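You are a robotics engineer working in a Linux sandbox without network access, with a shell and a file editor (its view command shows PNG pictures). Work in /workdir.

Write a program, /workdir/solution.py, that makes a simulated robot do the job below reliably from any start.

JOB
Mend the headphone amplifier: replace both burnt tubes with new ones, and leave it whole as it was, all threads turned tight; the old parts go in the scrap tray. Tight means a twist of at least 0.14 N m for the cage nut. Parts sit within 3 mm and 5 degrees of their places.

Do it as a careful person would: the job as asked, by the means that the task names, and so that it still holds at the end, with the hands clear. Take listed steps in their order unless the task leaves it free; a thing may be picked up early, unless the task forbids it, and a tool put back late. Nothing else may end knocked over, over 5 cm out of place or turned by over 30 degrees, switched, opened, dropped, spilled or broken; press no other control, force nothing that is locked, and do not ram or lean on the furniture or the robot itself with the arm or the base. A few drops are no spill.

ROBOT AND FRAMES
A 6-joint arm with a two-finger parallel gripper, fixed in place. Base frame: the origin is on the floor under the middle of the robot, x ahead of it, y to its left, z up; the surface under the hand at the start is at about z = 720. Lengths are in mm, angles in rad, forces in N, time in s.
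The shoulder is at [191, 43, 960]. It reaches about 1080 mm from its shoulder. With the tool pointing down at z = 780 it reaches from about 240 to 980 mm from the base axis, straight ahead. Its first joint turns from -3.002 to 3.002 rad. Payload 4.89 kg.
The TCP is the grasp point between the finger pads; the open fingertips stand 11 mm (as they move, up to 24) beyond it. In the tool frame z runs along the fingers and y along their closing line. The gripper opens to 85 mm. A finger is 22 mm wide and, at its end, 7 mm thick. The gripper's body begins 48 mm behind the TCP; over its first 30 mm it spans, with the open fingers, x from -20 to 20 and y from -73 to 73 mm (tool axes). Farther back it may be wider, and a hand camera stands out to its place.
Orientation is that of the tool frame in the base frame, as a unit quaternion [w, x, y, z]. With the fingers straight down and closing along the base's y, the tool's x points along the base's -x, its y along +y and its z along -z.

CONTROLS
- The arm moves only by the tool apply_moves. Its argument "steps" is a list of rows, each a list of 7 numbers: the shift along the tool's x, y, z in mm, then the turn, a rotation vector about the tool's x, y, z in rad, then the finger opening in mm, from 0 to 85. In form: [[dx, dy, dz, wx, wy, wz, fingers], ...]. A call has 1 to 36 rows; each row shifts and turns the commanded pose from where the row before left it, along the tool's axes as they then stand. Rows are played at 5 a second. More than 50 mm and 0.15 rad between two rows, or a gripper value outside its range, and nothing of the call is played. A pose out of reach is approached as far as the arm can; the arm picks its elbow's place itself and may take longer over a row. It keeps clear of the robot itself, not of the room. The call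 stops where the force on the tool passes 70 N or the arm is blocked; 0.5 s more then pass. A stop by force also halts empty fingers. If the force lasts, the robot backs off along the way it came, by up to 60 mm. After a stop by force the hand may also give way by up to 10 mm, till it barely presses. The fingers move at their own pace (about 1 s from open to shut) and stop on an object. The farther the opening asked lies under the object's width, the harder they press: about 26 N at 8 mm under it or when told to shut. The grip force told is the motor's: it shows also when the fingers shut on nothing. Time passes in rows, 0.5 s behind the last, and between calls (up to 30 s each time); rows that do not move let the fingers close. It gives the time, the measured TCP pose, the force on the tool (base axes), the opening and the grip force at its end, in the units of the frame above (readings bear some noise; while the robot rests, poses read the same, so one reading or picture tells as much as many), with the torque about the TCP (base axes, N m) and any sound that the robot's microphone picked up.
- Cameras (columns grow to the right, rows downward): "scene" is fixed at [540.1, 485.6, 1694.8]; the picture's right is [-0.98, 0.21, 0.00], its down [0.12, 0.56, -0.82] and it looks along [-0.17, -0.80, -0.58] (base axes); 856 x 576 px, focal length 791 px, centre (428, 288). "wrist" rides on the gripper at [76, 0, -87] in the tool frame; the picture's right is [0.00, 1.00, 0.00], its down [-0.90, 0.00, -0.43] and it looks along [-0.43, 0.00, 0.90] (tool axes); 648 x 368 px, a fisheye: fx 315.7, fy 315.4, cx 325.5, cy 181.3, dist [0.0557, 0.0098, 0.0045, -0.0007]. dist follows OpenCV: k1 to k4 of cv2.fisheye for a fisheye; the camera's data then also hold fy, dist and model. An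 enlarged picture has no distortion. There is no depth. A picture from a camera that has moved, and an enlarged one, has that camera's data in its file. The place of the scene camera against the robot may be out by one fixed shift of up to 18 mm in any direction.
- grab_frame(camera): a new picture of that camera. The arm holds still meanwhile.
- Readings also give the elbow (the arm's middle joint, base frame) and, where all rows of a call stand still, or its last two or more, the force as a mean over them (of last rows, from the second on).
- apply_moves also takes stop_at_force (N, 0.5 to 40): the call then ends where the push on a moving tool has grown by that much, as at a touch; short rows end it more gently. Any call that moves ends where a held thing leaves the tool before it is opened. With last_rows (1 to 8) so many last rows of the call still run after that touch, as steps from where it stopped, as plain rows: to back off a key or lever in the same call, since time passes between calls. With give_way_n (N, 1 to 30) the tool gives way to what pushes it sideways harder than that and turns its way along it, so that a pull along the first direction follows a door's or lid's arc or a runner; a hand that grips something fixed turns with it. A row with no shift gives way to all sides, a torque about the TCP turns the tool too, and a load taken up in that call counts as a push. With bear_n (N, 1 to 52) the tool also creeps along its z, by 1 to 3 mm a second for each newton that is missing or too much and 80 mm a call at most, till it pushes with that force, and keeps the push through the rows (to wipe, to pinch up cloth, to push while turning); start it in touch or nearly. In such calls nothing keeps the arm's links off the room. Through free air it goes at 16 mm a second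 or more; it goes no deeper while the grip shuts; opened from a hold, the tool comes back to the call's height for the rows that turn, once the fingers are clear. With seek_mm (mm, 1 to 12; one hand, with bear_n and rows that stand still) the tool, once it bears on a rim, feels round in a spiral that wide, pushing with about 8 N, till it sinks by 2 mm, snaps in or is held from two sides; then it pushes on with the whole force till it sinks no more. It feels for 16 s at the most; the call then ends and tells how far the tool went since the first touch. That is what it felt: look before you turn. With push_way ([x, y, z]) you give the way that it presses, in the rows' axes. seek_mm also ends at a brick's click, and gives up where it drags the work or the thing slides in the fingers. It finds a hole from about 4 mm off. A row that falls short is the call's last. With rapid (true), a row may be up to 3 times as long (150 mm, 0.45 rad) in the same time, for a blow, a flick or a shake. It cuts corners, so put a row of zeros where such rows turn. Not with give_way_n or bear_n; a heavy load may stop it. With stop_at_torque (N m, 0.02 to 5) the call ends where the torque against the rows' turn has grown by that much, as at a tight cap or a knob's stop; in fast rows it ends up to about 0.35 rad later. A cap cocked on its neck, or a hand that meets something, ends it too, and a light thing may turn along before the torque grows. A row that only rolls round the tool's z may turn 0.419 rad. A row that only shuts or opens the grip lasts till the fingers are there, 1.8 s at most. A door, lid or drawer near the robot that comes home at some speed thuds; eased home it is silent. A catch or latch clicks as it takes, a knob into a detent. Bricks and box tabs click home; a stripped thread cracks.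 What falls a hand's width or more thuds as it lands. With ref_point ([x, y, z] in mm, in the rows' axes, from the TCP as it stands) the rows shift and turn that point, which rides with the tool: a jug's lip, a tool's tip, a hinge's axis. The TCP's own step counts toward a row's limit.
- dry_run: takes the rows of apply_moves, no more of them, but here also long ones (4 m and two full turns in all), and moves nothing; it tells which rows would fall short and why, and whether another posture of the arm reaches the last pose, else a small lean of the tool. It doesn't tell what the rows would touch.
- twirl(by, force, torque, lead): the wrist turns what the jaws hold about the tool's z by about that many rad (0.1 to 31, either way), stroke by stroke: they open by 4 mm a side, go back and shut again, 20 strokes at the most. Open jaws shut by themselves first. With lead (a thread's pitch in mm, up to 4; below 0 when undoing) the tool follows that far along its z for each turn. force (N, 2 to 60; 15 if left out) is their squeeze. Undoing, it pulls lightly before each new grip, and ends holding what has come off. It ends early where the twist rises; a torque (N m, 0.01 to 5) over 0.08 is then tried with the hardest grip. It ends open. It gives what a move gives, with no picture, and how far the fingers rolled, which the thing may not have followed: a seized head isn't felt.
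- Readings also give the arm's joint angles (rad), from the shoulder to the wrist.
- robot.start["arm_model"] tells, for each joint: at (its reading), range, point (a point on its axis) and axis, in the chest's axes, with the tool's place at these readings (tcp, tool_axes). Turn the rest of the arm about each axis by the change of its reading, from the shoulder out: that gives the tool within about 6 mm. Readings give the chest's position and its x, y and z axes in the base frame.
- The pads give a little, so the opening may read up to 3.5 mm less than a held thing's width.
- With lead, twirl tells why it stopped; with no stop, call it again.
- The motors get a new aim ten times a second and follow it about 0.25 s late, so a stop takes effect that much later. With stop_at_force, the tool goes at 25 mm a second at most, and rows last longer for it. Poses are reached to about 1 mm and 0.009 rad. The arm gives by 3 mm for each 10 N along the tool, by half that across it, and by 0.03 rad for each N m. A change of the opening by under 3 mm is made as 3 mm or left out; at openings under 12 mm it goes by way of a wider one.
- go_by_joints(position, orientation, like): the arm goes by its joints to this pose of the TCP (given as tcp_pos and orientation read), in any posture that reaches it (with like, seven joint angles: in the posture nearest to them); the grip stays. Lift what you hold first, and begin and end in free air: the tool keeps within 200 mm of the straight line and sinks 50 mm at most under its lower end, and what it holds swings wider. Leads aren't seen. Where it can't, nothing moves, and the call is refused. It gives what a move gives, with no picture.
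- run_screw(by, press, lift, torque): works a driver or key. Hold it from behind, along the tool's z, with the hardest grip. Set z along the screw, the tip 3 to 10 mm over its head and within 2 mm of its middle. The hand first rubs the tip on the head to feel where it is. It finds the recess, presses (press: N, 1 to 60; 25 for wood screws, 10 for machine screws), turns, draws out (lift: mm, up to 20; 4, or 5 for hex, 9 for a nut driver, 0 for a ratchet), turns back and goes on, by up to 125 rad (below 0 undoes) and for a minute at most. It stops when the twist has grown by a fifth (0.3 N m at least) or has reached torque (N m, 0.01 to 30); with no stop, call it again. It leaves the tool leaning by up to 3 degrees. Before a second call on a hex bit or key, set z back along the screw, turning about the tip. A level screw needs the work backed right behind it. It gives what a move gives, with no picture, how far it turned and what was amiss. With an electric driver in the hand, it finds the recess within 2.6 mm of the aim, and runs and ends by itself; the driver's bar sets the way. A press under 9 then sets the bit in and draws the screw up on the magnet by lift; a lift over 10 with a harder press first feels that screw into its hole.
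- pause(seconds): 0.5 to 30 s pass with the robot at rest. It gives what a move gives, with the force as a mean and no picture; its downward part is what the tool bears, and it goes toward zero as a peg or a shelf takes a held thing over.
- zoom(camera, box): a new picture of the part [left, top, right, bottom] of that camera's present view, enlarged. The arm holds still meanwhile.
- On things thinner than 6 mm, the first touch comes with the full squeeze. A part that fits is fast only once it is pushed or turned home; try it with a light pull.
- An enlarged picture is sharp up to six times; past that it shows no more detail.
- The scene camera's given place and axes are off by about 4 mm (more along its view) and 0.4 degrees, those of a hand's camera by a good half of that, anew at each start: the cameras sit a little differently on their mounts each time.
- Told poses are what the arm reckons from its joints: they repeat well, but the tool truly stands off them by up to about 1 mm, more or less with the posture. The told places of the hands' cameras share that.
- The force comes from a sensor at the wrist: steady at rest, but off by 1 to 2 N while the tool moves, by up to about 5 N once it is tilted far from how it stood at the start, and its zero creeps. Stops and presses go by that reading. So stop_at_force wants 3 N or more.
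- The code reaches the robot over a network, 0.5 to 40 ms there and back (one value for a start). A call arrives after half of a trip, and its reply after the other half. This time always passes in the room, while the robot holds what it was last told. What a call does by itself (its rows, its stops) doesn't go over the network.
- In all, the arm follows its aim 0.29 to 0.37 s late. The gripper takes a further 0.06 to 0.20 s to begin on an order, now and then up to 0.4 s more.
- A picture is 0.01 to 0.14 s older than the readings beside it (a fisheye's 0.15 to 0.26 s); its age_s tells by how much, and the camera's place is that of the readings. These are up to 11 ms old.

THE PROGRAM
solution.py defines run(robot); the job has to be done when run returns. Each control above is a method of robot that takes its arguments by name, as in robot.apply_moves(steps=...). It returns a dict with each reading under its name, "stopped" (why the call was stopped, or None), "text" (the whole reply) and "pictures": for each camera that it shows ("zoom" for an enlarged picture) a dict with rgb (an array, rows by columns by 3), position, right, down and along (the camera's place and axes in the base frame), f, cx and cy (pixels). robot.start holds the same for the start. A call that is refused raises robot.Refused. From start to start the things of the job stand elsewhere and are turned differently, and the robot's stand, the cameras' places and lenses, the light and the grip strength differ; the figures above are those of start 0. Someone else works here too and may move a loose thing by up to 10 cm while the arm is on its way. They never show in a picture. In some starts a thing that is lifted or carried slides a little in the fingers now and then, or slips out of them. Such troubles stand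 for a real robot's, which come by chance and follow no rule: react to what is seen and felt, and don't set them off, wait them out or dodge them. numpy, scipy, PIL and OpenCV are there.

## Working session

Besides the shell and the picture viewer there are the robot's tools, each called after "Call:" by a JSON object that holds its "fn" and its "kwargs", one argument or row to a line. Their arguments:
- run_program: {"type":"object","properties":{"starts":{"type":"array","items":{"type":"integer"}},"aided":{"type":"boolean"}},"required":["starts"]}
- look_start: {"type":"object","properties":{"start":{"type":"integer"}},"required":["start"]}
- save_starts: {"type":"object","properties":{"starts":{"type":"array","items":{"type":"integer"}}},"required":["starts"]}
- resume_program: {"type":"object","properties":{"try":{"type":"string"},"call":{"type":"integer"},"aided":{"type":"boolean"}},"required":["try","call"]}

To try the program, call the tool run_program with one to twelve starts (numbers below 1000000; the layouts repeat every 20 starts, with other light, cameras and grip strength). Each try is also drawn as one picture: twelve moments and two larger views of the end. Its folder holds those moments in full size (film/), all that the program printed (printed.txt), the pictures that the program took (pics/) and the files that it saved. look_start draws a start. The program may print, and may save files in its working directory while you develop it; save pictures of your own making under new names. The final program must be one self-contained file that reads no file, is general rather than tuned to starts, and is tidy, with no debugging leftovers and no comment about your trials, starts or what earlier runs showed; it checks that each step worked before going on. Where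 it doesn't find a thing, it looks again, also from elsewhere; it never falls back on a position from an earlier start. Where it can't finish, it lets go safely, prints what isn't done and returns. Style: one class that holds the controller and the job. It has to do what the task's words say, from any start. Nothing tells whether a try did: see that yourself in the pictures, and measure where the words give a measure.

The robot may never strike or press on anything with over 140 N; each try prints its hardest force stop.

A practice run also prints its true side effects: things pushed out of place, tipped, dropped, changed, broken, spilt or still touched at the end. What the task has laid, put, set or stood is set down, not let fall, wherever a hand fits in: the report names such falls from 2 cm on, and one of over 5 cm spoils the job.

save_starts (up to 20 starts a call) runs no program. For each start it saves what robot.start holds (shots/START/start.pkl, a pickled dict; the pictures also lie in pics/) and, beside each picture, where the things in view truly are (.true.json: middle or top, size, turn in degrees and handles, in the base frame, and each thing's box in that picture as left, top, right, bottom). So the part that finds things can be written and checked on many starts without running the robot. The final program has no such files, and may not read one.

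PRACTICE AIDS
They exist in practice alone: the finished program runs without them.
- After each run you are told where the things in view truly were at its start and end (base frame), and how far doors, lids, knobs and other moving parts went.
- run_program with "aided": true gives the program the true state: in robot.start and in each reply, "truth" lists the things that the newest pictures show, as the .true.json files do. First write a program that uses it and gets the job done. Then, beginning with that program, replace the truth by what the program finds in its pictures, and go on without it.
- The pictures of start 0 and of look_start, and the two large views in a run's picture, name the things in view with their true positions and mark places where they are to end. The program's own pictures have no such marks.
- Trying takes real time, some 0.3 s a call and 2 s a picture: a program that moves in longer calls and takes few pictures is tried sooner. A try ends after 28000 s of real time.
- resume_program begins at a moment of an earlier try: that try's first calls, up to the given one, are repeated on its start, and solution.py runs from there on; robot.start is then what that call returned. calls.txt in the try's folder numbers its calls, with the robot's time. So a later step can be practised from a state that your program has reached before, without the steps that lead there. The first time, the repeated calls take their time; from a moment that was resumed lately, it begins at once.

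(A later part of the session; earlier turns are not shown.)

```bash
cd /workdir && ls && ls dev && wc -l dev/main.py && sed -n 1,420p dev/main.py
```

```text
__pycache__
dev
pics
runs
shots
solution.py
start0
base.py
d2.py
dims.py
droppics.py
e1.py
e2.py
e3.py
e4.py
e5.py
e6.py
ed.py
hook.py
lg.sh
main.py
main_009.py
mk.sh
mont.py
off.py
sum.sh
tools.py
vis.py
1181 dev/main.py
"""Mends the headphone amplifier: takes it apart, swaps both tubes and builds it up again.

Things are found with the hand camera by fitting their known shapes to colours and edges.
Poses are 4x4 matrices in the base frame, in mm and rad; a thing's origin is the middle of its foot.
"""
import itertools
from types import SimpleNamespace

import cv2
import numpy as np
from scipy.optimize import least_squares
from scipy.spatial.transform import Rotation

TABLE = 720.0
UP = np.array([0.0, 0.0, 1.0])
DOWN = np.diag([-1.0, 1.0, -1.0, 1.0])  # the tool pointing down, closing along y

# The arm: first joint's axis, shoulder height, length, the wrist's offsets and its usable roll.
BASE = np.array([60.0, 0.0])
SHOULDER, ARM, WRIST_SIDE, WRIST_BACK, WRIST, ROLL = 960.0, 816.0, 133.7, 100.0, 242.0, 2.93

PITCH = 1.0  # of the studs' thread
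FLATS, CORNERS, FACE = 20.4, 22.1, np.pi / 4  # the octagonal nut: its widths, and the turn from flat to flat
TWIST, ENOUGH = 0.24, 0.175  # N m to which the nuts are turned, or at which the jaws may slip; 0.14 is tight
CLUTTER, TALL = TABLE + 140, TABLE + 280  # assumed tops of things of unknown shape: at their edges, and at most
CELL, CORNER, CELLS = 5.0, np.array([-300.0, -1150.0]), (460, 290)  # the map of the table

# Colours against the table's green: log of red/green, of blue/green and of brightness; middle and width.
COLOURS = {
    "green": ((0.0, 0.0, -0.25), (0.11, 0.1, 1.2)),
    "dark": ((0.2, 0.15, -1.2), (0.15, 0.15, 0.85)),
    "metal": ((0.19, 0.13, 0.15), (0.12, 0.12, 0.85)),
    "cream": ((0.21, 0.07, 0.2), (0.11, 0.13, 0.7)),
    "brown": ((0.48, -0.05, -0.45), (0.2, 0.14, 0.8)),
    "red": ((1.0, 0.06, -1.0), (0.45, 0.22, 1.5)),
    "wood": ((0.35, -0.13, -0.05), (0.15, 0.16, 0.7)),
}


# ---------------------------------------------------------------- poses

def pose(shift=(0, 0, 0), turn=(0, 0, 0)):
    matrix = np.eye(4)
    matrix[:3, :3] = Rotation.from_rotvec(turn).as_matrix()
    matrix[:3, 3] = shift
    return matrix


def level(x=0.0, y=0.0, z=0.0, yaw=0.0):
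    return pose((x, y, z), (0, 0, yaw))


def raised(matrix, height):
    return pose(height * UP) @ matrix


def inverse(matrix):
    return np.linalg.inv(matrix)


def apply(matrix, points):
    return np.asarray(points, float) @ matrix[:3, :3].T + matrix[:3, 3]


def turn_of(matrix):
    return Rotation.from_matrix(matrix[:3, :3]).as_rotvec()


def yaw_of(matrix):
    return np.arctan2(-matrix[0, 1], matrix[1, 1])


def apart(one, other):
    """The level distance between two poses."""
    return np.linalg.norm(one[:2, 3] - other[:2, 3])


def shift_between(one, other):
    """How far two level poses differ, a turn counted at 100 mm from the middle."""
    return max(apart(one, other), 100 * abs(wrap(yaw_of(one) - yaw_of(other))))


def wrap(angle):
    return (angle + np.pi) % (2 * np.pi) - np.pi


def unit(vectors):
    return vectors / (np.linalg.norm(vectors, axis=-1, keepdims=True) + 1e-9)


def turns(count):
    return np.arange(count) * 2 * np.pi / count


# ---------------------------------------------------------------- the arm

def posture(tool):
    """How the arm holds a tool pose: the tool's lean and yaw, the wrist's roll and the reach to spare."""
    lean = unit(np.cross(-UP, tool[:3, 2])) * np.arccos(np.clip(-tool[2, 2], -1, 1))
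    wrist = tool[:3, 3] - WRIST * tool[:3, 2] - [*BASE, SHOULDER]
    out = np.sqrt(max(wrist[:2] @ wrist[:2] - WRIST_SIDE ** 2, 1))
    bearing = np.arctan2(wrist[1], wrist[0]) - np.arctan2(WRIST_SIDE, out)
    roll = wrap(bearing - yaw_of(pose(turn=-lean) @ tool))
    pitch = np.arctan2(tool[:2, 2] @ [np.cos(bearing), np.sin(bearing)], -tool[2, 2])
    span = np.hypot(out - WRIST_BACK * np.cos(pitch), wrist[2] - WRIST_BACK * np.sin(pitch))
    return SimpleNamespace(lean=lean, bearing=bearing, yaw=bearing - roll, roll=roll, spare=min(ARM - span, out - 260))


def within_reach(tool):
    """The pose, drawn towards the base if it lies too far out."""
    inward = pose((*5 * unit(BASE - tool[:2, 3]), 0))
    while posture(tool).spare < 12 and np.linalg.norm(tool[:2, 3] - BASE) > 500:
        tool = inward @ tool
    return tool


def swing(start, end, step):
    """Poses from start to end, round the base, eased in and out, and with the wrist's roll kept in range."""
    def coordinates(tool):
        (x, y), arm = tool[:2, 3] - BASE, posture(tool)
        return np.r_[np.arctan2(y, x), np.hypot(x, y), tool[2, 3], arm.yaw, arm.lean]

    first, change = coordinates(start), coordinates(end) - coordinates(start)
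    length = np.linalg.norm(change[:3] * [first[1] + max(change[1], 0), 1, 1])
    need = max(length / step, np.linalg.norm(np.r_[change[3:]]) / 0.135)
    if need < 0.002:
        return []
    count = int(np.ceil(need + 1.6)) if need > 0.1 else 1
    pace = np.minimum(1, 0.4 * np.minimum(np.arange(1, count + 1), np.arange(count, 0, -1)))
    return [pose((*BASE + radius * np.array([np.cos(angle), np.sin(angle)]), z), lean) @ level(yaw=yaw) @ DOWN
            for angle, radius, z, yaw, *lean in first + np.outer(np.cumsum(pace) / pace.sum(), change)]


def outlook(bearing, radius, z):
    """A tool pose from which the camera looks down and outward."""
    return level(*BASE, z, bearing) @ level(radius) @ DOWN


# ---------------------------------------------------------------- shapes

def line(start, end, step=3.0):
    """Edge samples, one to a row: the point and its tangent."""
    start, end = np.array(start, float), np.array(end, float)
    count = max(2, int(np.linalg.norm(end - start) / step))
    points = start + (np.arange(count)[:, None] + 0.5) / count * (end - start)
    return np.c_[points, np.tile(unit(end - start), (count, 1))]


def ring(radius, z, x=0.0, y=0.0, count=40):
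    cos, sin, zero = np.cos(turns(count)), np.sin(turns(count)), np.zeros(count)
    return np.c_[x + radius * cos, y + radius * sin, z + zero, -sin, cos, zero]


def frame(half_x, half_y, z, x=0.0, y=0.0, corner=0.5, step=3.0):
    a, b = half_x - corner, half_y - corner
    return np.vstack([line((x - a, y + s * half_y, z), (x + a, y + s * half_y, z), step) for s in (-1, 1)]
                     + [line((x + s * half_x, y - b, z), (x + s * half_x, y + b, z), step) for s in (-1, 1)])


def box(half_x, half_y, low, high, x=0.0, y=0.0):
    return x, y, half_x, half_y, low, high, False


def rod(radius, low, high, x=0.0, y=0.0):
    return x, y, radius, radius, low, high, True


def patch(colour, z, xs, ys):
    """Coloured spots, the same on both sides of x = 0."""
    return [(x, y, z, colour) for x in sorted({*xs, *(-x for x in xs)}) for y in ys]


def wreath(colour, z, radius, count=8):
    return [(x, y, z, colour) for x, y in ring(radius, z, count=count)[:, :2]]


def shape(edges, solids=(), rods=(), domes=(), spots=()):
    """Fixed edges, solids that hide and obstruct, rods and domes seen by their outline, and coloured spots."""
    return SimpleNamespace(edges=np.vstack(edges), solids=list(solids), rods=list(rods), domes=list(domes),
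                           spots=list(spots))


def shifted(form, x, y, z):
    def moved(solids):
        return [(s[0] + x, s[1] + y, s[2], s[3], s[4] + z, s[5] + z, s[6]) for s in solids]
    return shape([form.edges + [x, y, z, 0, 0, 0]], moved(form.solids), moved(form.rods),
                 spots=[(u + x, v + y, w + z, colour) for u, v, w, colour in form.spots])


def joined(forms):
    """One shape out of several, the first standing on the table, with the spots that show from above."""
    solids = [solid for form in forms for solid in form.solids]
    spots = forms[0].spots + [spot for form in forms[1:] for spot in form.spots if spot[3] != "green"]
    covered = hidden(5000 * UP, np.array([spot[:3] for spot in spots], float), [(solids, np.eye(4), -2.0)])
    return shape([form.edges for form in forms], solids, [one for form in forms for one in form.rods],
                 forms[0].domes, list(itertools.compress(spots, ~covered)))


SIDES = (-1, 1)
STUD, PIN, SOCKET = 99.0, 70.0, 32.0  # along the amplifier's x; its y runs to the back
SOCKET_RIM = shape([ring(16.5, 57), ring(10.1, 57)], [rod(16.5, 45, 57)])
PIN_TIP = shape([ring(2.8, 141.2, count=24)], [rod(2.8, 124, 141.2), rod(4.8, 45, 124)], [rod(2.8, 134, 141)])
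STUD_TIP = shape([ring(1.9, 164, count=16), ring(5.4, 153.2, count=20)], [rod(3, 153, 163.3), rod(5.4, 45, 153.2)],
                 [rod(3, 157, 163)])
CHASSIS = shape(
    [frame(119.7, 79.9, 44.6, y=34.1, corner=4)]
    + [line((s * 131.7, -42, 46), (s * 131.7, 110, 46)) for s in SIDES]
    + [frame(31.4, 24.1, z, s * 77.7, 81.2, corner=5) for s in SIDES for z in (47, 96.4)]
    + [ring(12.7, 89.2, s * 18, 83.9) for s in SIDES],
    [box(119.7, 79.9, 0, 44.6, y=34.1)] + [box(6, 82, 0, 44.6, s * 125.7, 34) for s in SIDES]
    + [box(31.4, 24.1, 45, 96.4, s * 77.7, 81.2) for s in SIDES] + [rod(12.7, 45, 89.2, s * 18, 83.9) for s in SIDES],
    spots=patch("cream", 45, (0, 55, 108), (-40, -24)) + patch("cream", 45, (0, 55), (26,))
    + patch("dark", 96, (55, 100), (66, 97)) + patch("metal", 89, (18,), (84,)) + patch("brown", 46, (126,), (-35, 30))
    + patch("green", 45, (152,), (-30, 40, 110)) + patch("green", 45, (0, 100), (-80,)))
AMPLIFIER = [CHASSIS] + [shifted(form, s * x, 0, 0) for s in SIDES
                         for form, x in ((SOCKET_RIM, SOCKET), (PIN_TIP, PIN), (STUD_TIP, STUD))]
CAGE = shape(
    [frame(114, 34, 110)] + [ring(3.6, 110, s * STUD, count=16) for s in SIDES]
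    + [line((s * x, -23, 110), (s * x, 23, 110), 5) for s in SIDES for slot in range(44, 77, 8)
       for x in (slot - 1.5, slot + 1.5)],
    [box(114, 34, 0, 110), box(24, 7, 110, 132)],
    spots=patch("dark", 110, (0, 35, 75, 109), (-28, 28)) + patch("brown", 132, (0, 9, 18), (0,))
    + patch("green", 110, (0, 70), (-48, 48)) + patch("green", 110, (128,), (-15, 15)))
NUT = shape([ring(11.1, 15), ring(3.3, 15, count=20), ring(11, 4.8)], [rod(11, 4.8, 15), rod(6, 0, 4.8)],
            [rod(11, 5.5, 14)], spots=wreath("metal", 15, 7.5) + wreath("green", 15, 18))
CAP = shape([ring(7.95, 15), ring(8, 0.7)], [rod(8, 0, 14.5)], [rod(8, 1, 13)],
            spots=wreath("metal", 15, 4.5, 6) + [(0, 0, 15, "metal")] + wreath("green", 11, 15))
RETAINER = shape(
    [frame(82, 17, 8)] + [ring(r, 8, s * x) for s in SIDES for r, x in ((3.5, PIN), (9.8, SOCKET))],
    [box(82, 17, 0, 8)],
    spots=patch("red", 8, (0, 16, 50, 77), (-11, 11)) + patch("green", 8, (0, 60), (-27, 27))
    + patch("green", 8, (92,), (-8, 8)))
TUBE = shape([ring(4.2, 80, count=20), ring(9.25, 75.8), ring(16, 10), ring(16, 24.8)],
             [rod(9.5, 0, 10), rod(16, 10, 24.8), rod(14.4, 24.8, 66), rod(9.2, 66, 75.8)],
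             [rod(16, 10, 24.8), rod(14.4, 29, 60)], [(14.7, 65.2, 62, 74)])
STAND = shape([frame(24, 60, 20)] + [ring(10.6, 20, y=s * 33, count=24) for s in SIDES], [box(24, 60, 0, 20)],
              spots=patch("wood", 20, (19,), (-54, -15, 0, 15, 54)) + patch("wood", 20, (0,), (0,))
              + patch("green", 20, (36,), (-45, 0, 45)) + patch("green", 20, (14,), (-74, 74)))
TRAY = shape([frame(54.7, 84.4, 27, corner=12), frame(52.2, 81.7, 27.5, corner=12)],
             [box(55, 85, 0, 4)] + [box(2, 85, 0, 27, x=s * 53) for s in SIDES]
             + [box(55, 2, 0, 27, y=s * 83) for s in SIDES],
             spots=patch("red", 27, (0, 46), (-76, -38, 0, 38, 76)) + patch("green", 14, (74,), (-60, 0, 60))
             + patch("green", 14, (30,), (-106, 106)))


def finger_reach(gap):
    """How far the fingertips stand beyond the TCP."""
    return np.sqrt(57.06 ** 2 - (gap / 2 - 5) ** 2) - 32.3


def gripper(gap):
    """Fingers, links and palm as solids in the tool frame."""
    tip, inner = finger_reach(gap), gap / 2
    solids = [box(20, 45, -80, -48)]
    for side in SIDES:
        solids += [box(11, 3.8, tip - 38, tip, y=side * (inner + 3.8)),
                   box(8, 4, tip - 38, tip - 6, y=side * (inner + 11)),
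                   box(14, 14, tip - 55, tip - 30, y=side * (inner + 17)),
                   box(20, 16 + inner / 4, -62, tip - 44, y=side * (28 + inner * 0.45))]
    return solids


WRIST_AND_CAMERA = [rod(44, -300, -80), box(32, 24, -115, -72, x=70)]


def points_in(solids, step=9.0):
    """Points that fill the solids."""
    found = []
    for x, y, half_x, half_y, low, high, is_round in solids:
        spans = (-half_x, half_x), (-half_y, half_y), (low, high)
        points = np.array(list(itertools.product(*(np.linspace(a, b, min(2 + int((b - a) / step), 7))
                                                   for a, b in spans))))
        if is_round:
            points[:, :2] *= half_x / np.maximum(np.hypot(points[:, :1], points[:, 1:2]), half_x)
        found.append(points + [x, y, 0])
    return np.vstack(found)


def clearance(points, solid):
    """How near the points come to a solid, or to the space under it."""
    x, y, half_x, half_y, _, high, is_round = solid
    across = np.abs(points[:, :2] - (x, y))
    beside = np.hypot(*across.T) - half_x if is_round else (across - (half_x, half_y)).max(1)
    return np.maximum(beside, points[:, 2] - high).min()


def outline(form, eye):
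    """The edge samples of a shape as seen from a point given in its own frame."""
    found = [form.edges]
    for x, y, radius, _, low, high, _ in form.rods:
        distance = np.hypot(eye[0] - x, eye[1] - y)
        if distance > 1.2 * radius:
            for side in SIDES:
                angle = np.arctan2(eye[1] - y, eye[0] - x) + side * np.arccos(radius / distance)
                u, v = x + radius * np.cos(angle), y + radius * np.sin(angle)
                found.append(line((u, v, low), (u, v, high), max(1.2, (high - low) / 10)))
    for radius, z, low, high in form.domes:
        sight = eye - z * UP
        distance = np.linalg.norm(sight)
        across = unit(np.cross(sight, [0.01, 1, 0.01]))
        axes = np.array([across, np.cross(sight / distance, across), sight / distance])
        rim = ring(radius * np.sqrt(1 - (radius / distance) ** 2), radius ** 2 / distance, count=56)
        rim = np.c_[rim[:, :3] @ axes + z * UP, rim[:, 3:] @ axes]
        found.append(rim[(rim[:, 2] >= low) & (rim[:, 2] <= high)])
    return np.vstack(found)


def hidden(eye, points, bodies):
    """Which points lie behind or in the bodies, (solids, pose, growth) each, seen from the eye."""
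    result = np.zeros(len(points), bool)
    for solids, place, grow in bodies:
        back = inverse(place)
        start = apply(back, eye)
        rays = apply(back, points) - start + 1e-9
        for x, y, half_x, half_y, low, high, is_round in solids:
            one = (np.array([x - half_x, y - half_y, low]) - grow - start) / rays
            two = (np.array([x + half_x, y + half_y, high]) + grow - start) / rays
            enter, leave = np.minimum(one, two).max(1), np.maximum(one, two).min(1)
            if is_round:
                offset = start[:2] - (x, y)
                a, b = (rays[:, :2] ** 2).sum(1), rays[:, :2] @ offset
                root = np.sqrt(np.maximum(b * b - a * (offset @ offset - (half_x + grow) ** 2), 0))
                enter, leave = np.maximum(enter, (-b - root) / a), np.minimum(leave, (-b + root) / a)
            result |= (enter < leave) & (enter < 1) & (leave > 0)
    return result


# ---------------------------------------------------------------- pictures

def table_green(picture):
    """The colour of the table top, which is the white balance for all other colours."""
    rgb = np.asarray(picture["rgb"], float)[::3, ::3].reshape(-1, 3)
    red, green, blue = rgb.T
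    top = (green > 1.08 * red) & (green > blue) & (green > 45)
    return np.median(rgb[top], 0) if top.sum() > 500 else None


def make_view(picture, mount, green):
    """A picture with its camera's pose and model, its colours and their gradients."""
    told = np.eye(4)
    axes = np.array([picture["right"], picture["down"], picture["along"]], float).T
    told[:3, :3], told[:3, 3] = Rotation.from_matrix(axes).as_matrix(), picture["position"]
    rgb = np.asarray(picture["rgb"], np.float32)
    soft = cv2.GaussianBlur(np.log(rgb + 25), (0, 0), 1.0)
    tone = np.log((cv2.GaussianBlur(rgb, (0, 0), 0.8) + 8) / (green + 8)).astype(np.float32)
    return SimpleNamespace(camera=told @ mount, dist=picture.get("dist"), size=np.array(rgb.shape[1::-1]), bodies=[],
                           focal=np.array([picture["f"], picture.get("fy", picture["f"])]),
                           centre=np.array([picture["cx"], picture["cy"]]) - 0.5,
                           tone=tone @ np.float32([[1, 0, 0], [-1, -1, 1], [0, 1, 0]]),
                           gx=cv2.Sobel(soft, -1, 1, 0, scale=1 / 8), gy=cv2.Sobel(soft, -1, 0, 1, scale=1 / 8))


def project(view, points, camera=None):
    camera = view.camera if camera is None else camera
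    local = (points - camera[:3, 3]) @ camera[:3, :3]
    if view.dist is None:
        flat = local[..., :2] / np.maximum(local[..., 2:], 1e-3)
    else:
        radius = np.linalg.norm(local[..., :2], axis=-1, keepdims=True) + 1e-9
        angle = np.minimum(np.arctan2(radius, local[..., 2:]), 1.5)
        flat = local[..., :2] / radius * angle * np.polyval([*view.dist[::-1], 1], angle ** 2)
    return flat * view.focal + view.centre


def in_picture(view, pixels):
    return ((pixels >= 3) & (pixels < view.size - 4)).all(-1)


def sample(image, pixels):
    pixels = np.clip(pixels, -1e4, 1e4).astype(np.float32)
    return cv2.remap(image, pixels[..., 0], pixels[..., 1], cv2.INTER_LINEAR)


def on_map(chart, points):
    """What a map of the table holds under the points."""
    columns, rows = np.moveaxis(np.rint((points[..., :2] - CORNER) / CELL).astype(int), -1, 0)
    return chart[np.clip(rows, 0, CELLS[0] - 1), np.clip(columns, 0, CELLS[1] - 1)]


def likeness(tones, colour):
    middle, width = COLOURS[colour]
    return np.exp(-(((tones - middle) / width) ** 2).sum(-1) ** 2).astype(np.float32)


def in_sight(view, pixels, bodies):
    """Which of a grid of pixels lie in the picture and outside the outlines of the bodies."""
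    clear = np.ones(view.size[::-1], np.uint8)
    for solids, place, grow in bodies:
        for solid in solids:
            grown = np.add(solid[:6], [0, 0, grow + 1, grow + 1, -grow, grow])
            corners = project(view, apply(place, points_in([(*grown, solid[6])], 15)))
            cv2.fillConvexPoly(clear, cv2.convexHull(np.clip(corners, -5000, 5000).astype(np.int32)), 0)
    return in_picture(view, pixels) & (sample(clear, pixels) > 0)


def colour_match(view, form, place):
    """How well the shape's spots that are in sight have their colours."""
    points = apply(place, np.reshape([spot[:3] for spot in form.spots], (-1, 3)))
    pixels = project(view, points)
    seen = in_picture(view, pixels) & ~hidden(view.camera[:3, 3], points, [(form.solids, place, -2.0)] + view.bodies)
    if seen.sum() < 4:
        return 1.0
    tones = sample(view.tone, pixels[None])[0]
    return float(np.mean([likeness(tones[i], form.spots[i][3]) for i in np.flatnonzero(seen)]))


def colour_search(views, spots, centre, radius, yaws, taken=()):
    """The level pose within radius of a point, and off the taken places, where the spots' colours fit best."""
    size = max(np.hypot(x, y) for x, y, _, _ in spots)
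    step = float(np.clip(size / 12, 2, 4))
    inner, pad = int(radius / step), int(size / step) + 2
    axis = np.arange(-inner - pad, inner + pad + 1) * step
    xs, ys = np.meshgrid(centre[0] + axis, centre[1] + axis, indexing="ij")
    layers = {}
    for z, colour in {spot[2:] for spot in spots}:
        total, count = 0.004, 0.01
        for view in views:
            pixels = project(view, np.dstack([xs, ys, np.full(xs.shape, centre[2] + z)]))
            seen = in_sight(view, pixels, view.bodies)
            total, count = total + seen * likeness(sample(view.tone, pixels), colour), count + seen
```

```bash
cd /workdir && sed -n 420,820p dev/main.py
```

```text
            total, count = total + seen * likeness(sample(view.tone, pixels), colour), count + seen
        layers[z, colour] = cv2.GaussianBlur((total / count).astype(np.float32), (0, 0), 0.8)
    xs, ys = xs[pad:-pad, pad:-pad], ys[pad:-pad, pad:-pad]
    allowed = np.hypot(xs - centre[0], ys - centre[1]) <= radius
    for place in taken:
        allowed &= np.hypot(xs - place[0, 3], ys - place[1, 3]) > 14
    found = []
    for yaw in yaws:
        cells = np.rint(apply(level(yaw=yaw), [spot[:3] for spot in spots])[:, :2] / step).astype(int) + pad
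        score = allowed * sum(layers[spot[2:]][i:i + len(xs), j:j + len(xs)] for spot, (i, j) in zip(spots, cells))
        best = np.unravel_index(score.argmax(), score.shape)
        found.append((score[best], xs[best], ys[best], centre[2], yaw))
    return level(*max(found)[1:])


def visible_edges(view, form, place):
    """The shape's edge samples that a view shows: points in its frame, pixels, normals and pixels per mm."""
    eye = view.camera[:3, 3]
    edges = outline(form, apply(inverse(place), eye))
    points = apply(place, edges[:, :3])
    pixels = project(view, points)
    along = project(view, points + 0.1 * edges[:, 3:] @ place[:3, :3].T) - pixels
    scale = view.focal[0] / np.linalg.norm(points - eye, axis=1)
    keep = in_picture(view, pixels) & (np.linalg.norm(along, axis=1) > 0.025 * scale)
    keep &= ~hidden(eye, points, [(form.solids, place, -0.35)] + view.bodies)
    return edges[keep, :3], pixels[keep], unit(along[keep])[:, ::-1] * [1, -1], scale[keep]


def edge_offsets(view, pixels, normals, reach):
    """For each sample the distance in pixels to the likeliest edge within reach along its normal, and its weight."""
    span = int(np.ceil(reach.max())) + 1
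    steps = np.arange(-span, span + 1.0)
    probes = pixels[:, None] + steps[:, None] * normals[:, None]
    gx, gy = sample(view.gx, probes), sample(view.gy, probes)
    nx, ny = normals[:, None, :1], normals[:, None, 1:]
    across = np.sqrt(((gx * nx + gy * ny) ** 2).mean(-1))
    along = np.sqrt(((gx * ny - gy * nx) ** 2).mean(-1))
    left, middle, right = across[:, :-2], across[:, 1:-1], across[:, 2:]
    strength = np.maximum(middle - 1.5 * along[:, 1:-1], 0) * ((middle >= left) & (middle > right))
    away = steps[1:-1] / reach[:, None]
    best = (np.sqrt(strength) * np.maximum(1.2 - away ** 2, 0)).argmax(1)
    pick = np.arange(len(best)), best
    curve = np.minimum(left[pick] - 2 * middle[pick] + right[pick], -1e-9)
    offset = steps[1:-1][best] + np.clip(0.5 * (left[pick] - right[pick]) / curve, -0.5, 0.5)
    return offset, np.clip(strength[pick] / 0.012 - 0.4, 0, 1) * (np.abs(offset) < 1.2 * reach)


def scan_edges(view, form, place, spans, step):
    """Of all moves within the spans (shifts, then turns, in its frame), the one that lines the shape up best."""
    points, _, normals, scale = visible_edges(view, form, place)
    if len(points) < 10:
        return place
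    lever = np.linalg.norm(form.edges[:, :3], axis=1).max()
    counts = np.ceil(np.multiply(spans, [1, 1, 1, lever, lever, lever]) / step).astype(int)
    moves = np.array(list(itertools.product(*(np.linspace(-s, s, 2 * n + 1) for s, n in zip(spans, counts)))))
    thin = slice(None, None, 1 + len(points) // 250)
    points, normals = points[thin], normals[thin]
    gx, gy = view.gx, view.gy
    power = (gx * gx + gy * gy).mean(-1) + 0.015 ** 2
    field = cv2.GaussianBlur(np.dstack([(gx * gx - gy * gy).mean(-1) / power, 2 * (gx * gy).mean(-1) / power]),
                             (0, 0), max(0.8, 0.5 * step * np.median(scale)))
    wanted = np.c_[normals[:, 0] ** 2 - normals[:, 1] ** 2, 2 * normals[:, 0] * normals[:, 1]]
    scores = []
    for chunk in np.array_split(moves, 1 + len(moves) // 2000):
        moved = points @ Rotation.from_rotvec(chunk[:, 3:]).as_matrix().transpose(0, 2, 1) + chunk[:, None, :3]
        scores.append((sample(field, project(view, apply(place, moved))) * wanted).sum((1, 2)))
    best = moves[np.concatenate(scores).argmax()]
    return place @ pose(best[:3], best[3:])


def fit_edges(view, form, place, slack, start=None):
    """Refine a pose on edges, held to it by a prior of the given widths; also gives the share of edges found."""
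    widths, nudges = np.maximum(slack, 1e-6), np.repeat([0.05, 0.0005], 3)
    first = np.eye(4) if start is None else inverse(place) @ start
    state = np.r_[first[:3, 3], turn_of(first)]

    def moved(values):
        return place @ pose(values[:3], values[3:])

    for reach in (1.6, 1.2, 0.8, 0.6, 0.45, 0.45):
        points, pixels, normals, scale = visible_edges(view, form, moved(state))
        if len(points) < 10:
            return place, 0.0
        limit = np.maximum(reach * scale, 1.2 + reach)
        offset, weight = edge_offsets(view, pixels, normals, limit)
        shifts = [project(view, apply(moved(state + nudge), points)) - pixels for nudge in np.diag(nudges)]
        slope, change = (np.array(shifts) * normals).sum(-1).T / nudges, np.zeros(6)
        for _ in range(5):
            miss = np.abs(offset - slope @ change) / limit
            trust = weight * np.maximum(1 - miss ** 2, 0) ** 2 / (1 + (3 * miss) ** 2) / (0.7 * limit) ** 2
            change = np.linalg.solve((slope.T * trust) @ slope + np.diag(widths ** -2.0),
                                     (slope.T * trust) @ offset - state / widths ** 2)
        state += change
    return moved(state), float(np.mean(weight * (miss < 0.65)))


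def measure(view, form, place, spans, step, slack=None):
    """A shape's pose near the given one, and the share of its edges that bear it out."""
    start = scan_edges(view, form, place, spans, step)
    return fit_edges(view, form, place, spans if slack is None else slack, start)


def solve_mount(sightings, place):
    """The change of the camera's mount with which several views agree on a pose: change, pose and misfit in mm."""
    widths = np.array([6, 6, 0.3, 0.002, 0.002, 0.05, 3, 3, 3, 0.005, 0.005, 0.005])

    def misfit(state):
        moved, mount = place @ pose(state[:3], state[3:6]), pose(state[6:9], state[9:])
        return np.concatenate([((project(view, apply(moved, points), view.camera @ mount) - pixels) * normals).sum(1)
                               / scale for view, (points, pixels, normals, scale) in sightings])

    best = least_squares(lambda state: np.r_[misfit(state), state / widths], np.zeros(12), x_scale=widths).x
    return pose(best[6:9], best[9:]), place @ pose(best[:3], best[3:6]), np.sqrt(np.mean(misfit(best) ** 2))


# ---------------------------------------------------------------- things

def thing(name, form, holder=None, local=None, **facts):
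    """A thing at a pose in its holder's frame, or in the base frame if it stands by itself."""
    return SimpleNamespace(name=name, form=form, holder=holder, local=local, lost=False, **facts)


def where(item):
    return item.local if item.holder is None else where(item.holder) @ item.local


def height_of(form):
    return max(solid[5] for solid in form.solids)


# How each kind of part is handled. grip: the TCP over its foot; width and opening: of the jaws; turns: ways round
# to grip it; lift: the straight pull that frees it; touch: its height over the seat at first contact; push: N.
KINDS = {
    "cage nut": dict(form=NUT, grip=26, width=21, opening=32, turns=8, lift=20, touch=6, push=0, mate=STUD_TIP),
    "cage": dict(form=CAGE, grip=136, width=14, opening=36, turns=2, lift=130, touch=0, push=0, mate=None),
    "cap": dict(form=CAP, grip=26, width=16, opening=30, turns=24, lift=28, touch=1, push=16, mate=PIN_TIP),
    "retainer": dict(form=RETAINER, grip=21, width=34, opening=48, turns=2, lift=32, touch=0, push=0, mate=None),
    "tube": dict(form=TUBE, grip=63, width=29, opening=44, turns=24, lift=30, touch=2, push=24, mate=SOCKET_RIM),
}
SEEK = [(0, 0), (0, 0)] + [tuple(p) for radius, n in ((1.1, 6), (2.2, 8)) for p in ring(radius, 0, count=n)[:, :2]]


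class Mender:
    """The arm's controller, what it knows of the bench, and the job. A step that fails raises RuntimeError."""

    def __init__(self, robot):
        self.robot = robot
        self.hand, self.held, self.aim = thing("hand", None), None, None
        self.read(robot.start)
        self.opening = min(self.gap, 85.0)
        self.green, self.mount = None, np.eye(4)
        self.lens = make_view(robot.start["pictures"]["wrist"], np.eye(4), 100.0)
        self.lens.camera = inverse(self.tool) @ self.lens.camera
        self.free, self.elbow_room = np.zeros(CELLS, bool), np.full(CELLS, 999, np.float32)

        self.amplifier = thing("amplifier", joined(AMPLIFIER), turns=1)
        self.stand, self.tray = thing("tube stand", STAND, turns=2), thing("scrap tray", TRAY, turns=2)
        self.nuts = [self.part("cage nut", s * STUD, 157) for s in SIDES]
        self.cage, self.retainer = self.part("cage", 0, 47), self.part("retainer", 0, 124)
        self.caps = [self.part("cap", s * PIN, 133) for s in SIDES]
        self.burnt = [self.part("tube", s * SOCKET, 47, "burnt tube") for s in SIDES]
        self.new = [self.part("tube", s * SOCKET, 47, "new tube") for s in SIDES]
        for tube, side in zip(self.new, SIDES):
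            tube.holder, tube.local = self.stand, level(0, side * 33, 10)
        self.things = [self.amplifier, self.stand, self.tray, self.cage, self.retainer,
                       *self.nuts, *self.caps, *self.burnt, *self.new]

    def part(self, kind, x, z, name=None):
        return thing(name or kind, holder=self.amplifier, local=level(x, 0, z), seat=level(x, 0, z), **KINDS[kind])

    # ------------------------------------------------------------ moving

    @property
    def tool(self):
        return self.hand.local

    def read(self, reply):
        """Take in the readings. The aim, the pose last commanded, is drawn towards the measured pose."""
        w, x, y, z = reply["orientation"]
        self.hand.local = pose(reply["tcp_pos"], Rotation.from_quat([x, y, z, w]).as_rotvec())
        self.gap, self.roll, self.twist = reply["finger_gap"], reply["joint angles"][-1], reply["torque"][2]
        off = np.eye(4) if self.aim is None or reply["stopped"] else inverse(self.tool) @ self.aim
        self.aim = self.tool @ pose(np.clip(off[:3, 3] / 2, -0.7, 0.7), np.clip(turn_of(off) / 2, -0.002, 0.002))

    def play(self, rows, **limits):
        """Play rows and make sure that what was held still is."""
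        reply = self.robot.apply_moves(steps=np.array(rows, float).tolist(), **limits)
        for row in rows:
            self.aim = self.aim @ pose(row[:3], row[3:6])
        self.read(reply)
        if self.held and self.gap < self.held.width - 5:
            part, self.held = self.held, None
            part.holder, part.local, part.lost = None, where(part), True
            raise RuntimeError(f"the {part.name} slipped out of the fingers")
        return reply

    def row(self, down=0.0, roll=0.0):
        return [0, 0, down, 0, 0, roll, self.opening]

    def rolling(self, angle, lead=0.0, step=0.415):
        count = max(1, int(np.ceil(abs(angle) / step)))
        return [self.row(lead * angle / count / (2 * np.pi), angle / count)] * count

    def jaws(self, opening):
        self.opening = opening
        self.play([self.row()])

    def follow(self, poses, **limits):
        """Move through the poses; gives the reply of the last call."""
        for first in range(0, len(poses), 36):
            chunk = poses[first:first + 36]
            steps = [inverse(a) @ b for a, b in zip([self.aim] + chunk, chunk)]
            reply = self.play([[*step[:3, 3], *turn_of(step), self.opening] for step in steps], **limits)
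            if reply["stopped"]:
                break
        return reply

    def go(self, *corners):
        """Move through free air by way of the corners and come to rest."""
        step = 40 if self.held else 47
        legs = [swing(a, b, step) for a, b in zip((self.aim, *corners), corners)]
        reply = self.follow(sum(legs, []) + [corners[-1]] * 2)
        if reply["stopped"]:
            raise RuntimeError("the arm was stopped on its way")

    def feel(self, rise, force, step=2.0):
        """Move straight up or down until the force has grown by so much; gives the reply if it did."""
        count = max(1, int(np.ceil(abs(rise) / step)))
        reply = self.follow([raised(self.aim, rise * (i + 1) / count) for i in range(count)], stop_at_force=force)
        return reply if reply["stopped"] else None

    def settle(self, target):
        """Go to a pose. The first joint's coarse steps leave a sideways miss, which a tilt of the wrist takes out."""
        self.go(target)
        side = level(yaw=posture(target).bearing)[:3, 1]
        for _ in range(2):
            miss = np.clip((target[:3, 3] - self.tool[:3, 3]) @ side, -2, 2)
            if abs(miss) < 0.3:
                return
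            wrist = self.aim[:3, 3] - WRIST * self.aim[:3, 2]
            self.follow([pose(wrist, np.cross(side, UP) * miss / WRIST) @ pose(-wrist) @ self.aim])

    def above(self, tool, least=CLUTTER + 25):
        """The pose lifted, where need be, until the hand and its load clear everything on the bench."""
        top = max([least] + [where(item)[2, 3] + height_of(item.form) for item in self.known(self.held)])
        points = points_in(gripper(0) + WRIST_AND_CAMERA, 100)
        if self.held:
            points = np.vstack([points, apply(self.held.local, points_in(self.held.form.solids, 100))])
        return within_reach(raised(tool, max(0, top + 18 - apply(tool, points)[:, 2].min())))

    def cross(self, target):
        """Rise and go over to a place above the target, the higher if the way leads over unknown things."""
        way = np.array([step[:3, 3] for step in swing(self.aim, target, 20) + [target]])
        least = TALL if on_map(self.elbow_room, way).min() < 25 else CLUTTER + 25
        self.go(self.above(self.aim, least), self.above(target, least))

    def strain(self, tool, opening, part):
        """The cost of a tool pose: nearness to other things, to the end of the reach and of the wrist's roll."""
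        points = apply(tool, points_in(gripper(opening) + WRIST_AND_CAMERA))
        gaps = [points[:, 2].min() - TABLE + 10]
        for item in self.known(part):
            if apart(where(item), tool) < 330:
                local = apply(inverse(where(item)), points)
                gaps += [clearance(local, solid) for solid in item.form.solids]
        gaps.append(np.maximum(on_map(self.elbow_room, points), points[:, 2] - CLUTTER).min() / 2 + 4)
        arm = posture(tool)
        spare = min(arm.spare, posture(raised(tool, 60)).spare)
        return (3 * (np.maximum(16 - np.array(gaps), 0) ** 2).sum() + 3 * max(20 - spare, 0) ** 2
                + 1e5 * (abs(arm.roll) > ROLL) + 12 * abs(arm.roll - self.roll) + 300 * np.linalg.norm(arm.lean))

    # ------------------------------------------------------------ seeing

    def known(self, *apart_from):
        """The things whose place is known."""
        def placed(item):
            return item.local is not None and not item.lost and (item.holder is None or placed(item.holder))
        return [item for item in self.things if placed(item) and not any(item is other for other in apart_from)]

    def family(self, item):
        return [item] + [other for other in self.things if other.holder is item]

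    def assembly(self, item):
        """A thing's shape with all that sits on it."""
        return joined([item.form] + [shifted(part.form, *part.local[:3, 3]) for part in self.family(item)[1:]])

    def look(self, at=None, size=216):
        """A picture from the hand camera, enlarged round a point if one is given."""
        if at is None:
            picture = self.robot.grab_frame(camera="wrist")["pictures"]["wrist"]
        else:
            middle = np.clip(project(self.lens, at, self.tool @ self.lens.camera), size / 2, self.lens.size - size / 2)
            box_ = np.r_[middle - size / 2, middle + size / 2].tolist()
            picture = self.robot.zoom(camera="wrist", box=box_)["pictures"]["zoom"]
        self.green = table_green(picture) if self.green is None else self.green
        view = make_view(picture, self.mount, 120.0 if self.green is None else self.green)
        view.hand = [(gripper(self.gap), self.tool, 0.8)]
        return view

    def hiding(self, view, *apart_from):
        """The view, told what hides things in it: the hand and all known things but these."""
        view.bodies = view.hand + [(item.form.solids, where(item), 0.8) for item in self.known(*apart_from)]
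        return view

    def confirm(self, item, view, guess, span=7):
        """Fit a free-standing thing near a guess, and take that as its place if edges and colours bear it out."""
        form = self.assembly(item)
        self.hiding(view, *self.family(item))
        place, share = measure(view, form, guess, [span, span, 0, 0, 0, span / 120 * (item.turns < 3)], 1.5)
        seen = share > 0.45 and colour_match(view, form, place) > 0.6
        if seen and (item.local is None or shift_between(item.local, place) > 2):
            item.local = place
        return seen

    def search(self, item, views, centre, radius):
        """Search the views for a free-standing thing on the table."""
        if item.turns > 2:
            yaws = [0.0]
        elif item.local is None:
            yaws = turns(120)
        else:
            yaws = yaw_of(item.local) + np.linspace(-1.5, 1.5, 61)
        for view in views:
            view.bodies = view.hand + ([(self.held.form.solids, where(self.held), 2)] if self.held else [])
        taken = [where(other) for other in self.known(*self.family(item), self.held)]
        guess = colour_search(views, self.assembly(item).spots, (*centre, TABLE), radius, yaws, taken)
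        nearest = sorted(views, key=lambda view: np.linalg.norm(project(view, guess[:3, 3]) - view.size * [0.5, 0.4]))
        return any(self.confirm(item, view, guess, 12) for view in nearest[:2])

    def find(self, item):
        """See where a free-standing thing is now, from here or else from higher up; gives the last view."""
        view = self.look()
        if self.confirm(item, view, item.local):
            return view
        x, y = item.local[:2, 3] - BASE
        views = []
        for turn in (0, -0.25, 0.25):
            self.cross(outlook(np.arctan2(y, x) + turn, np.clip(np.hypot(x, y), 380, 720), 1130))
            views.append(self.look())
            if self.search(item, views, item.local[:2, 3], 130 + 50 * len(views)):
                return views[-1]
        raise RuntimeError(f"the {item.name} was not found")

    def chart(self, view):
        """Which cells of the table's map a view shows green, and which it shows covered by something unknown."""
        rows, columns = np.indices(CELLS)
        pixels = project(view, np.dstack([CORNER + CELL * np.dstack([columns, rows]), np.full(CELLS, TABLE)]))
        green = likeness(sample(view.tone, pixels), "green") > 0.3
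        bodies = view.hand + [(item.form.solids, where(item), 9) for item in self.known()]
        other = (~green & in_sight(view, pixels, bodies)).astype(np.uint8)
        return green & in_picture(view, pixels), cv2.morphologyEx(other, cv2.MORPH_OPEN, np.ones((3, 3))) > 0

    def survey(self):
        """Find amplifier, stand and tray from high above, and map the free table top."""
        x, y = self.tool[:2, 3] - BASE
        bearing, views = np.arctan2(y, x), []
        self.go(within_reach(raised(self.aim, max(0, 1200 - self.aim[2, 3]))))
        for turn in (0, -0.7, 0.7, -1.4, 1.4):
            self.go(outlook(np.clip(bearing + turn, -1.9, 1.9), 560, 1230))
            views.append(self.look())
            if self.search(self.amplifier, views[-1:], self.tool[:2, 3], 520):
                break
        else:
            raise RuntimeError("the amplifier was not found")
        x, y = self.amplifier.local[:2, 3] - BASE
        side = np.sign(self.tool[1, 3] - self.amplifier.local[1, 3]) or 1
        for turn in (0.45, 0, -0.45):
            self.go(outlook(np.arctan2(y, x) + side * turn, 640, 1230))
            views.append(self.look())
        for item in (self.amplifier, self.tray, self.stand):
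            if not self.search(item, views, self.amplifier.local[:2, 3], 150 if item is self.amplifier else 650):
                raise RuntimeError(f"the {item.name} was not found")
        self.map_table(views)

    def map_table(self, views):
        """Note which cells of the table top are free, and how far each is from the nearest unknown thing."""
        green, other = np.any([self.chart(view) for view in views], axis=0)
        _, labels, facts, _ = cv2.connectedComponentsWithStats(green.astype(np.uint8), connectivity=4)
        largest = np.argwhere(labels == 1 + facts[1:, cv2.CC_STAT_AREA].argmax())[:, ::-1].astype(np.int32)
        top = cv2.fillConvexPoly(np.zeros(CELLS, np.uint8), cv2.convexHull(largest), 1)
        clutter = cv2.morphologyEx(top * (other & ~green), cv2.MORPH_OPEN, np.ones((5, 5)))
        self.free, self.elbow_room = green & (top > 0), CELL * cv2.distanceTransform(1 - clutter, cv2.DIST_L2, 3)

    def calibrate(self):
        """Learn how the camera truly sits on the hand from three views of the closed amplifier."""
        form, sightings = self.assembly(self.amplifier), []
        for yaw in (np.pi / 2, np.pi, 0):
            self.cross(self.amplifier.local @ level(z=280, yaw=yaw) @ DOWN)
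            view = self.hiding(self.look(apply(self.amplifier.local, (0, 10, 157)), 340), *self.family(self.amplifier))
            place, share = measure(view, form, self.amplifier.local, [10, 10, 4, 0, 0, 0.03], 1.6,
                                   [10, 10, 4, 0.01, 0.01, 0.03])
            if share < 0.5:
                self.find(self.amplifier)
                raise RuntimeError("the amplifier was not where it had been seen")
            sightings.append((view, visible_edges(view, form, place)))
        change, place, misfit = solve_mount(sightings, self.amplifier.local)
        if misfit > 0.6:
            raise RuntimeError("the views of the amplifier do not agree")
        self.mount = self.mount @ change
        self.amplifier.local = level(*place[:2, 3], TABLE, yaw_of(place))

    def check_hold(self, view):
```

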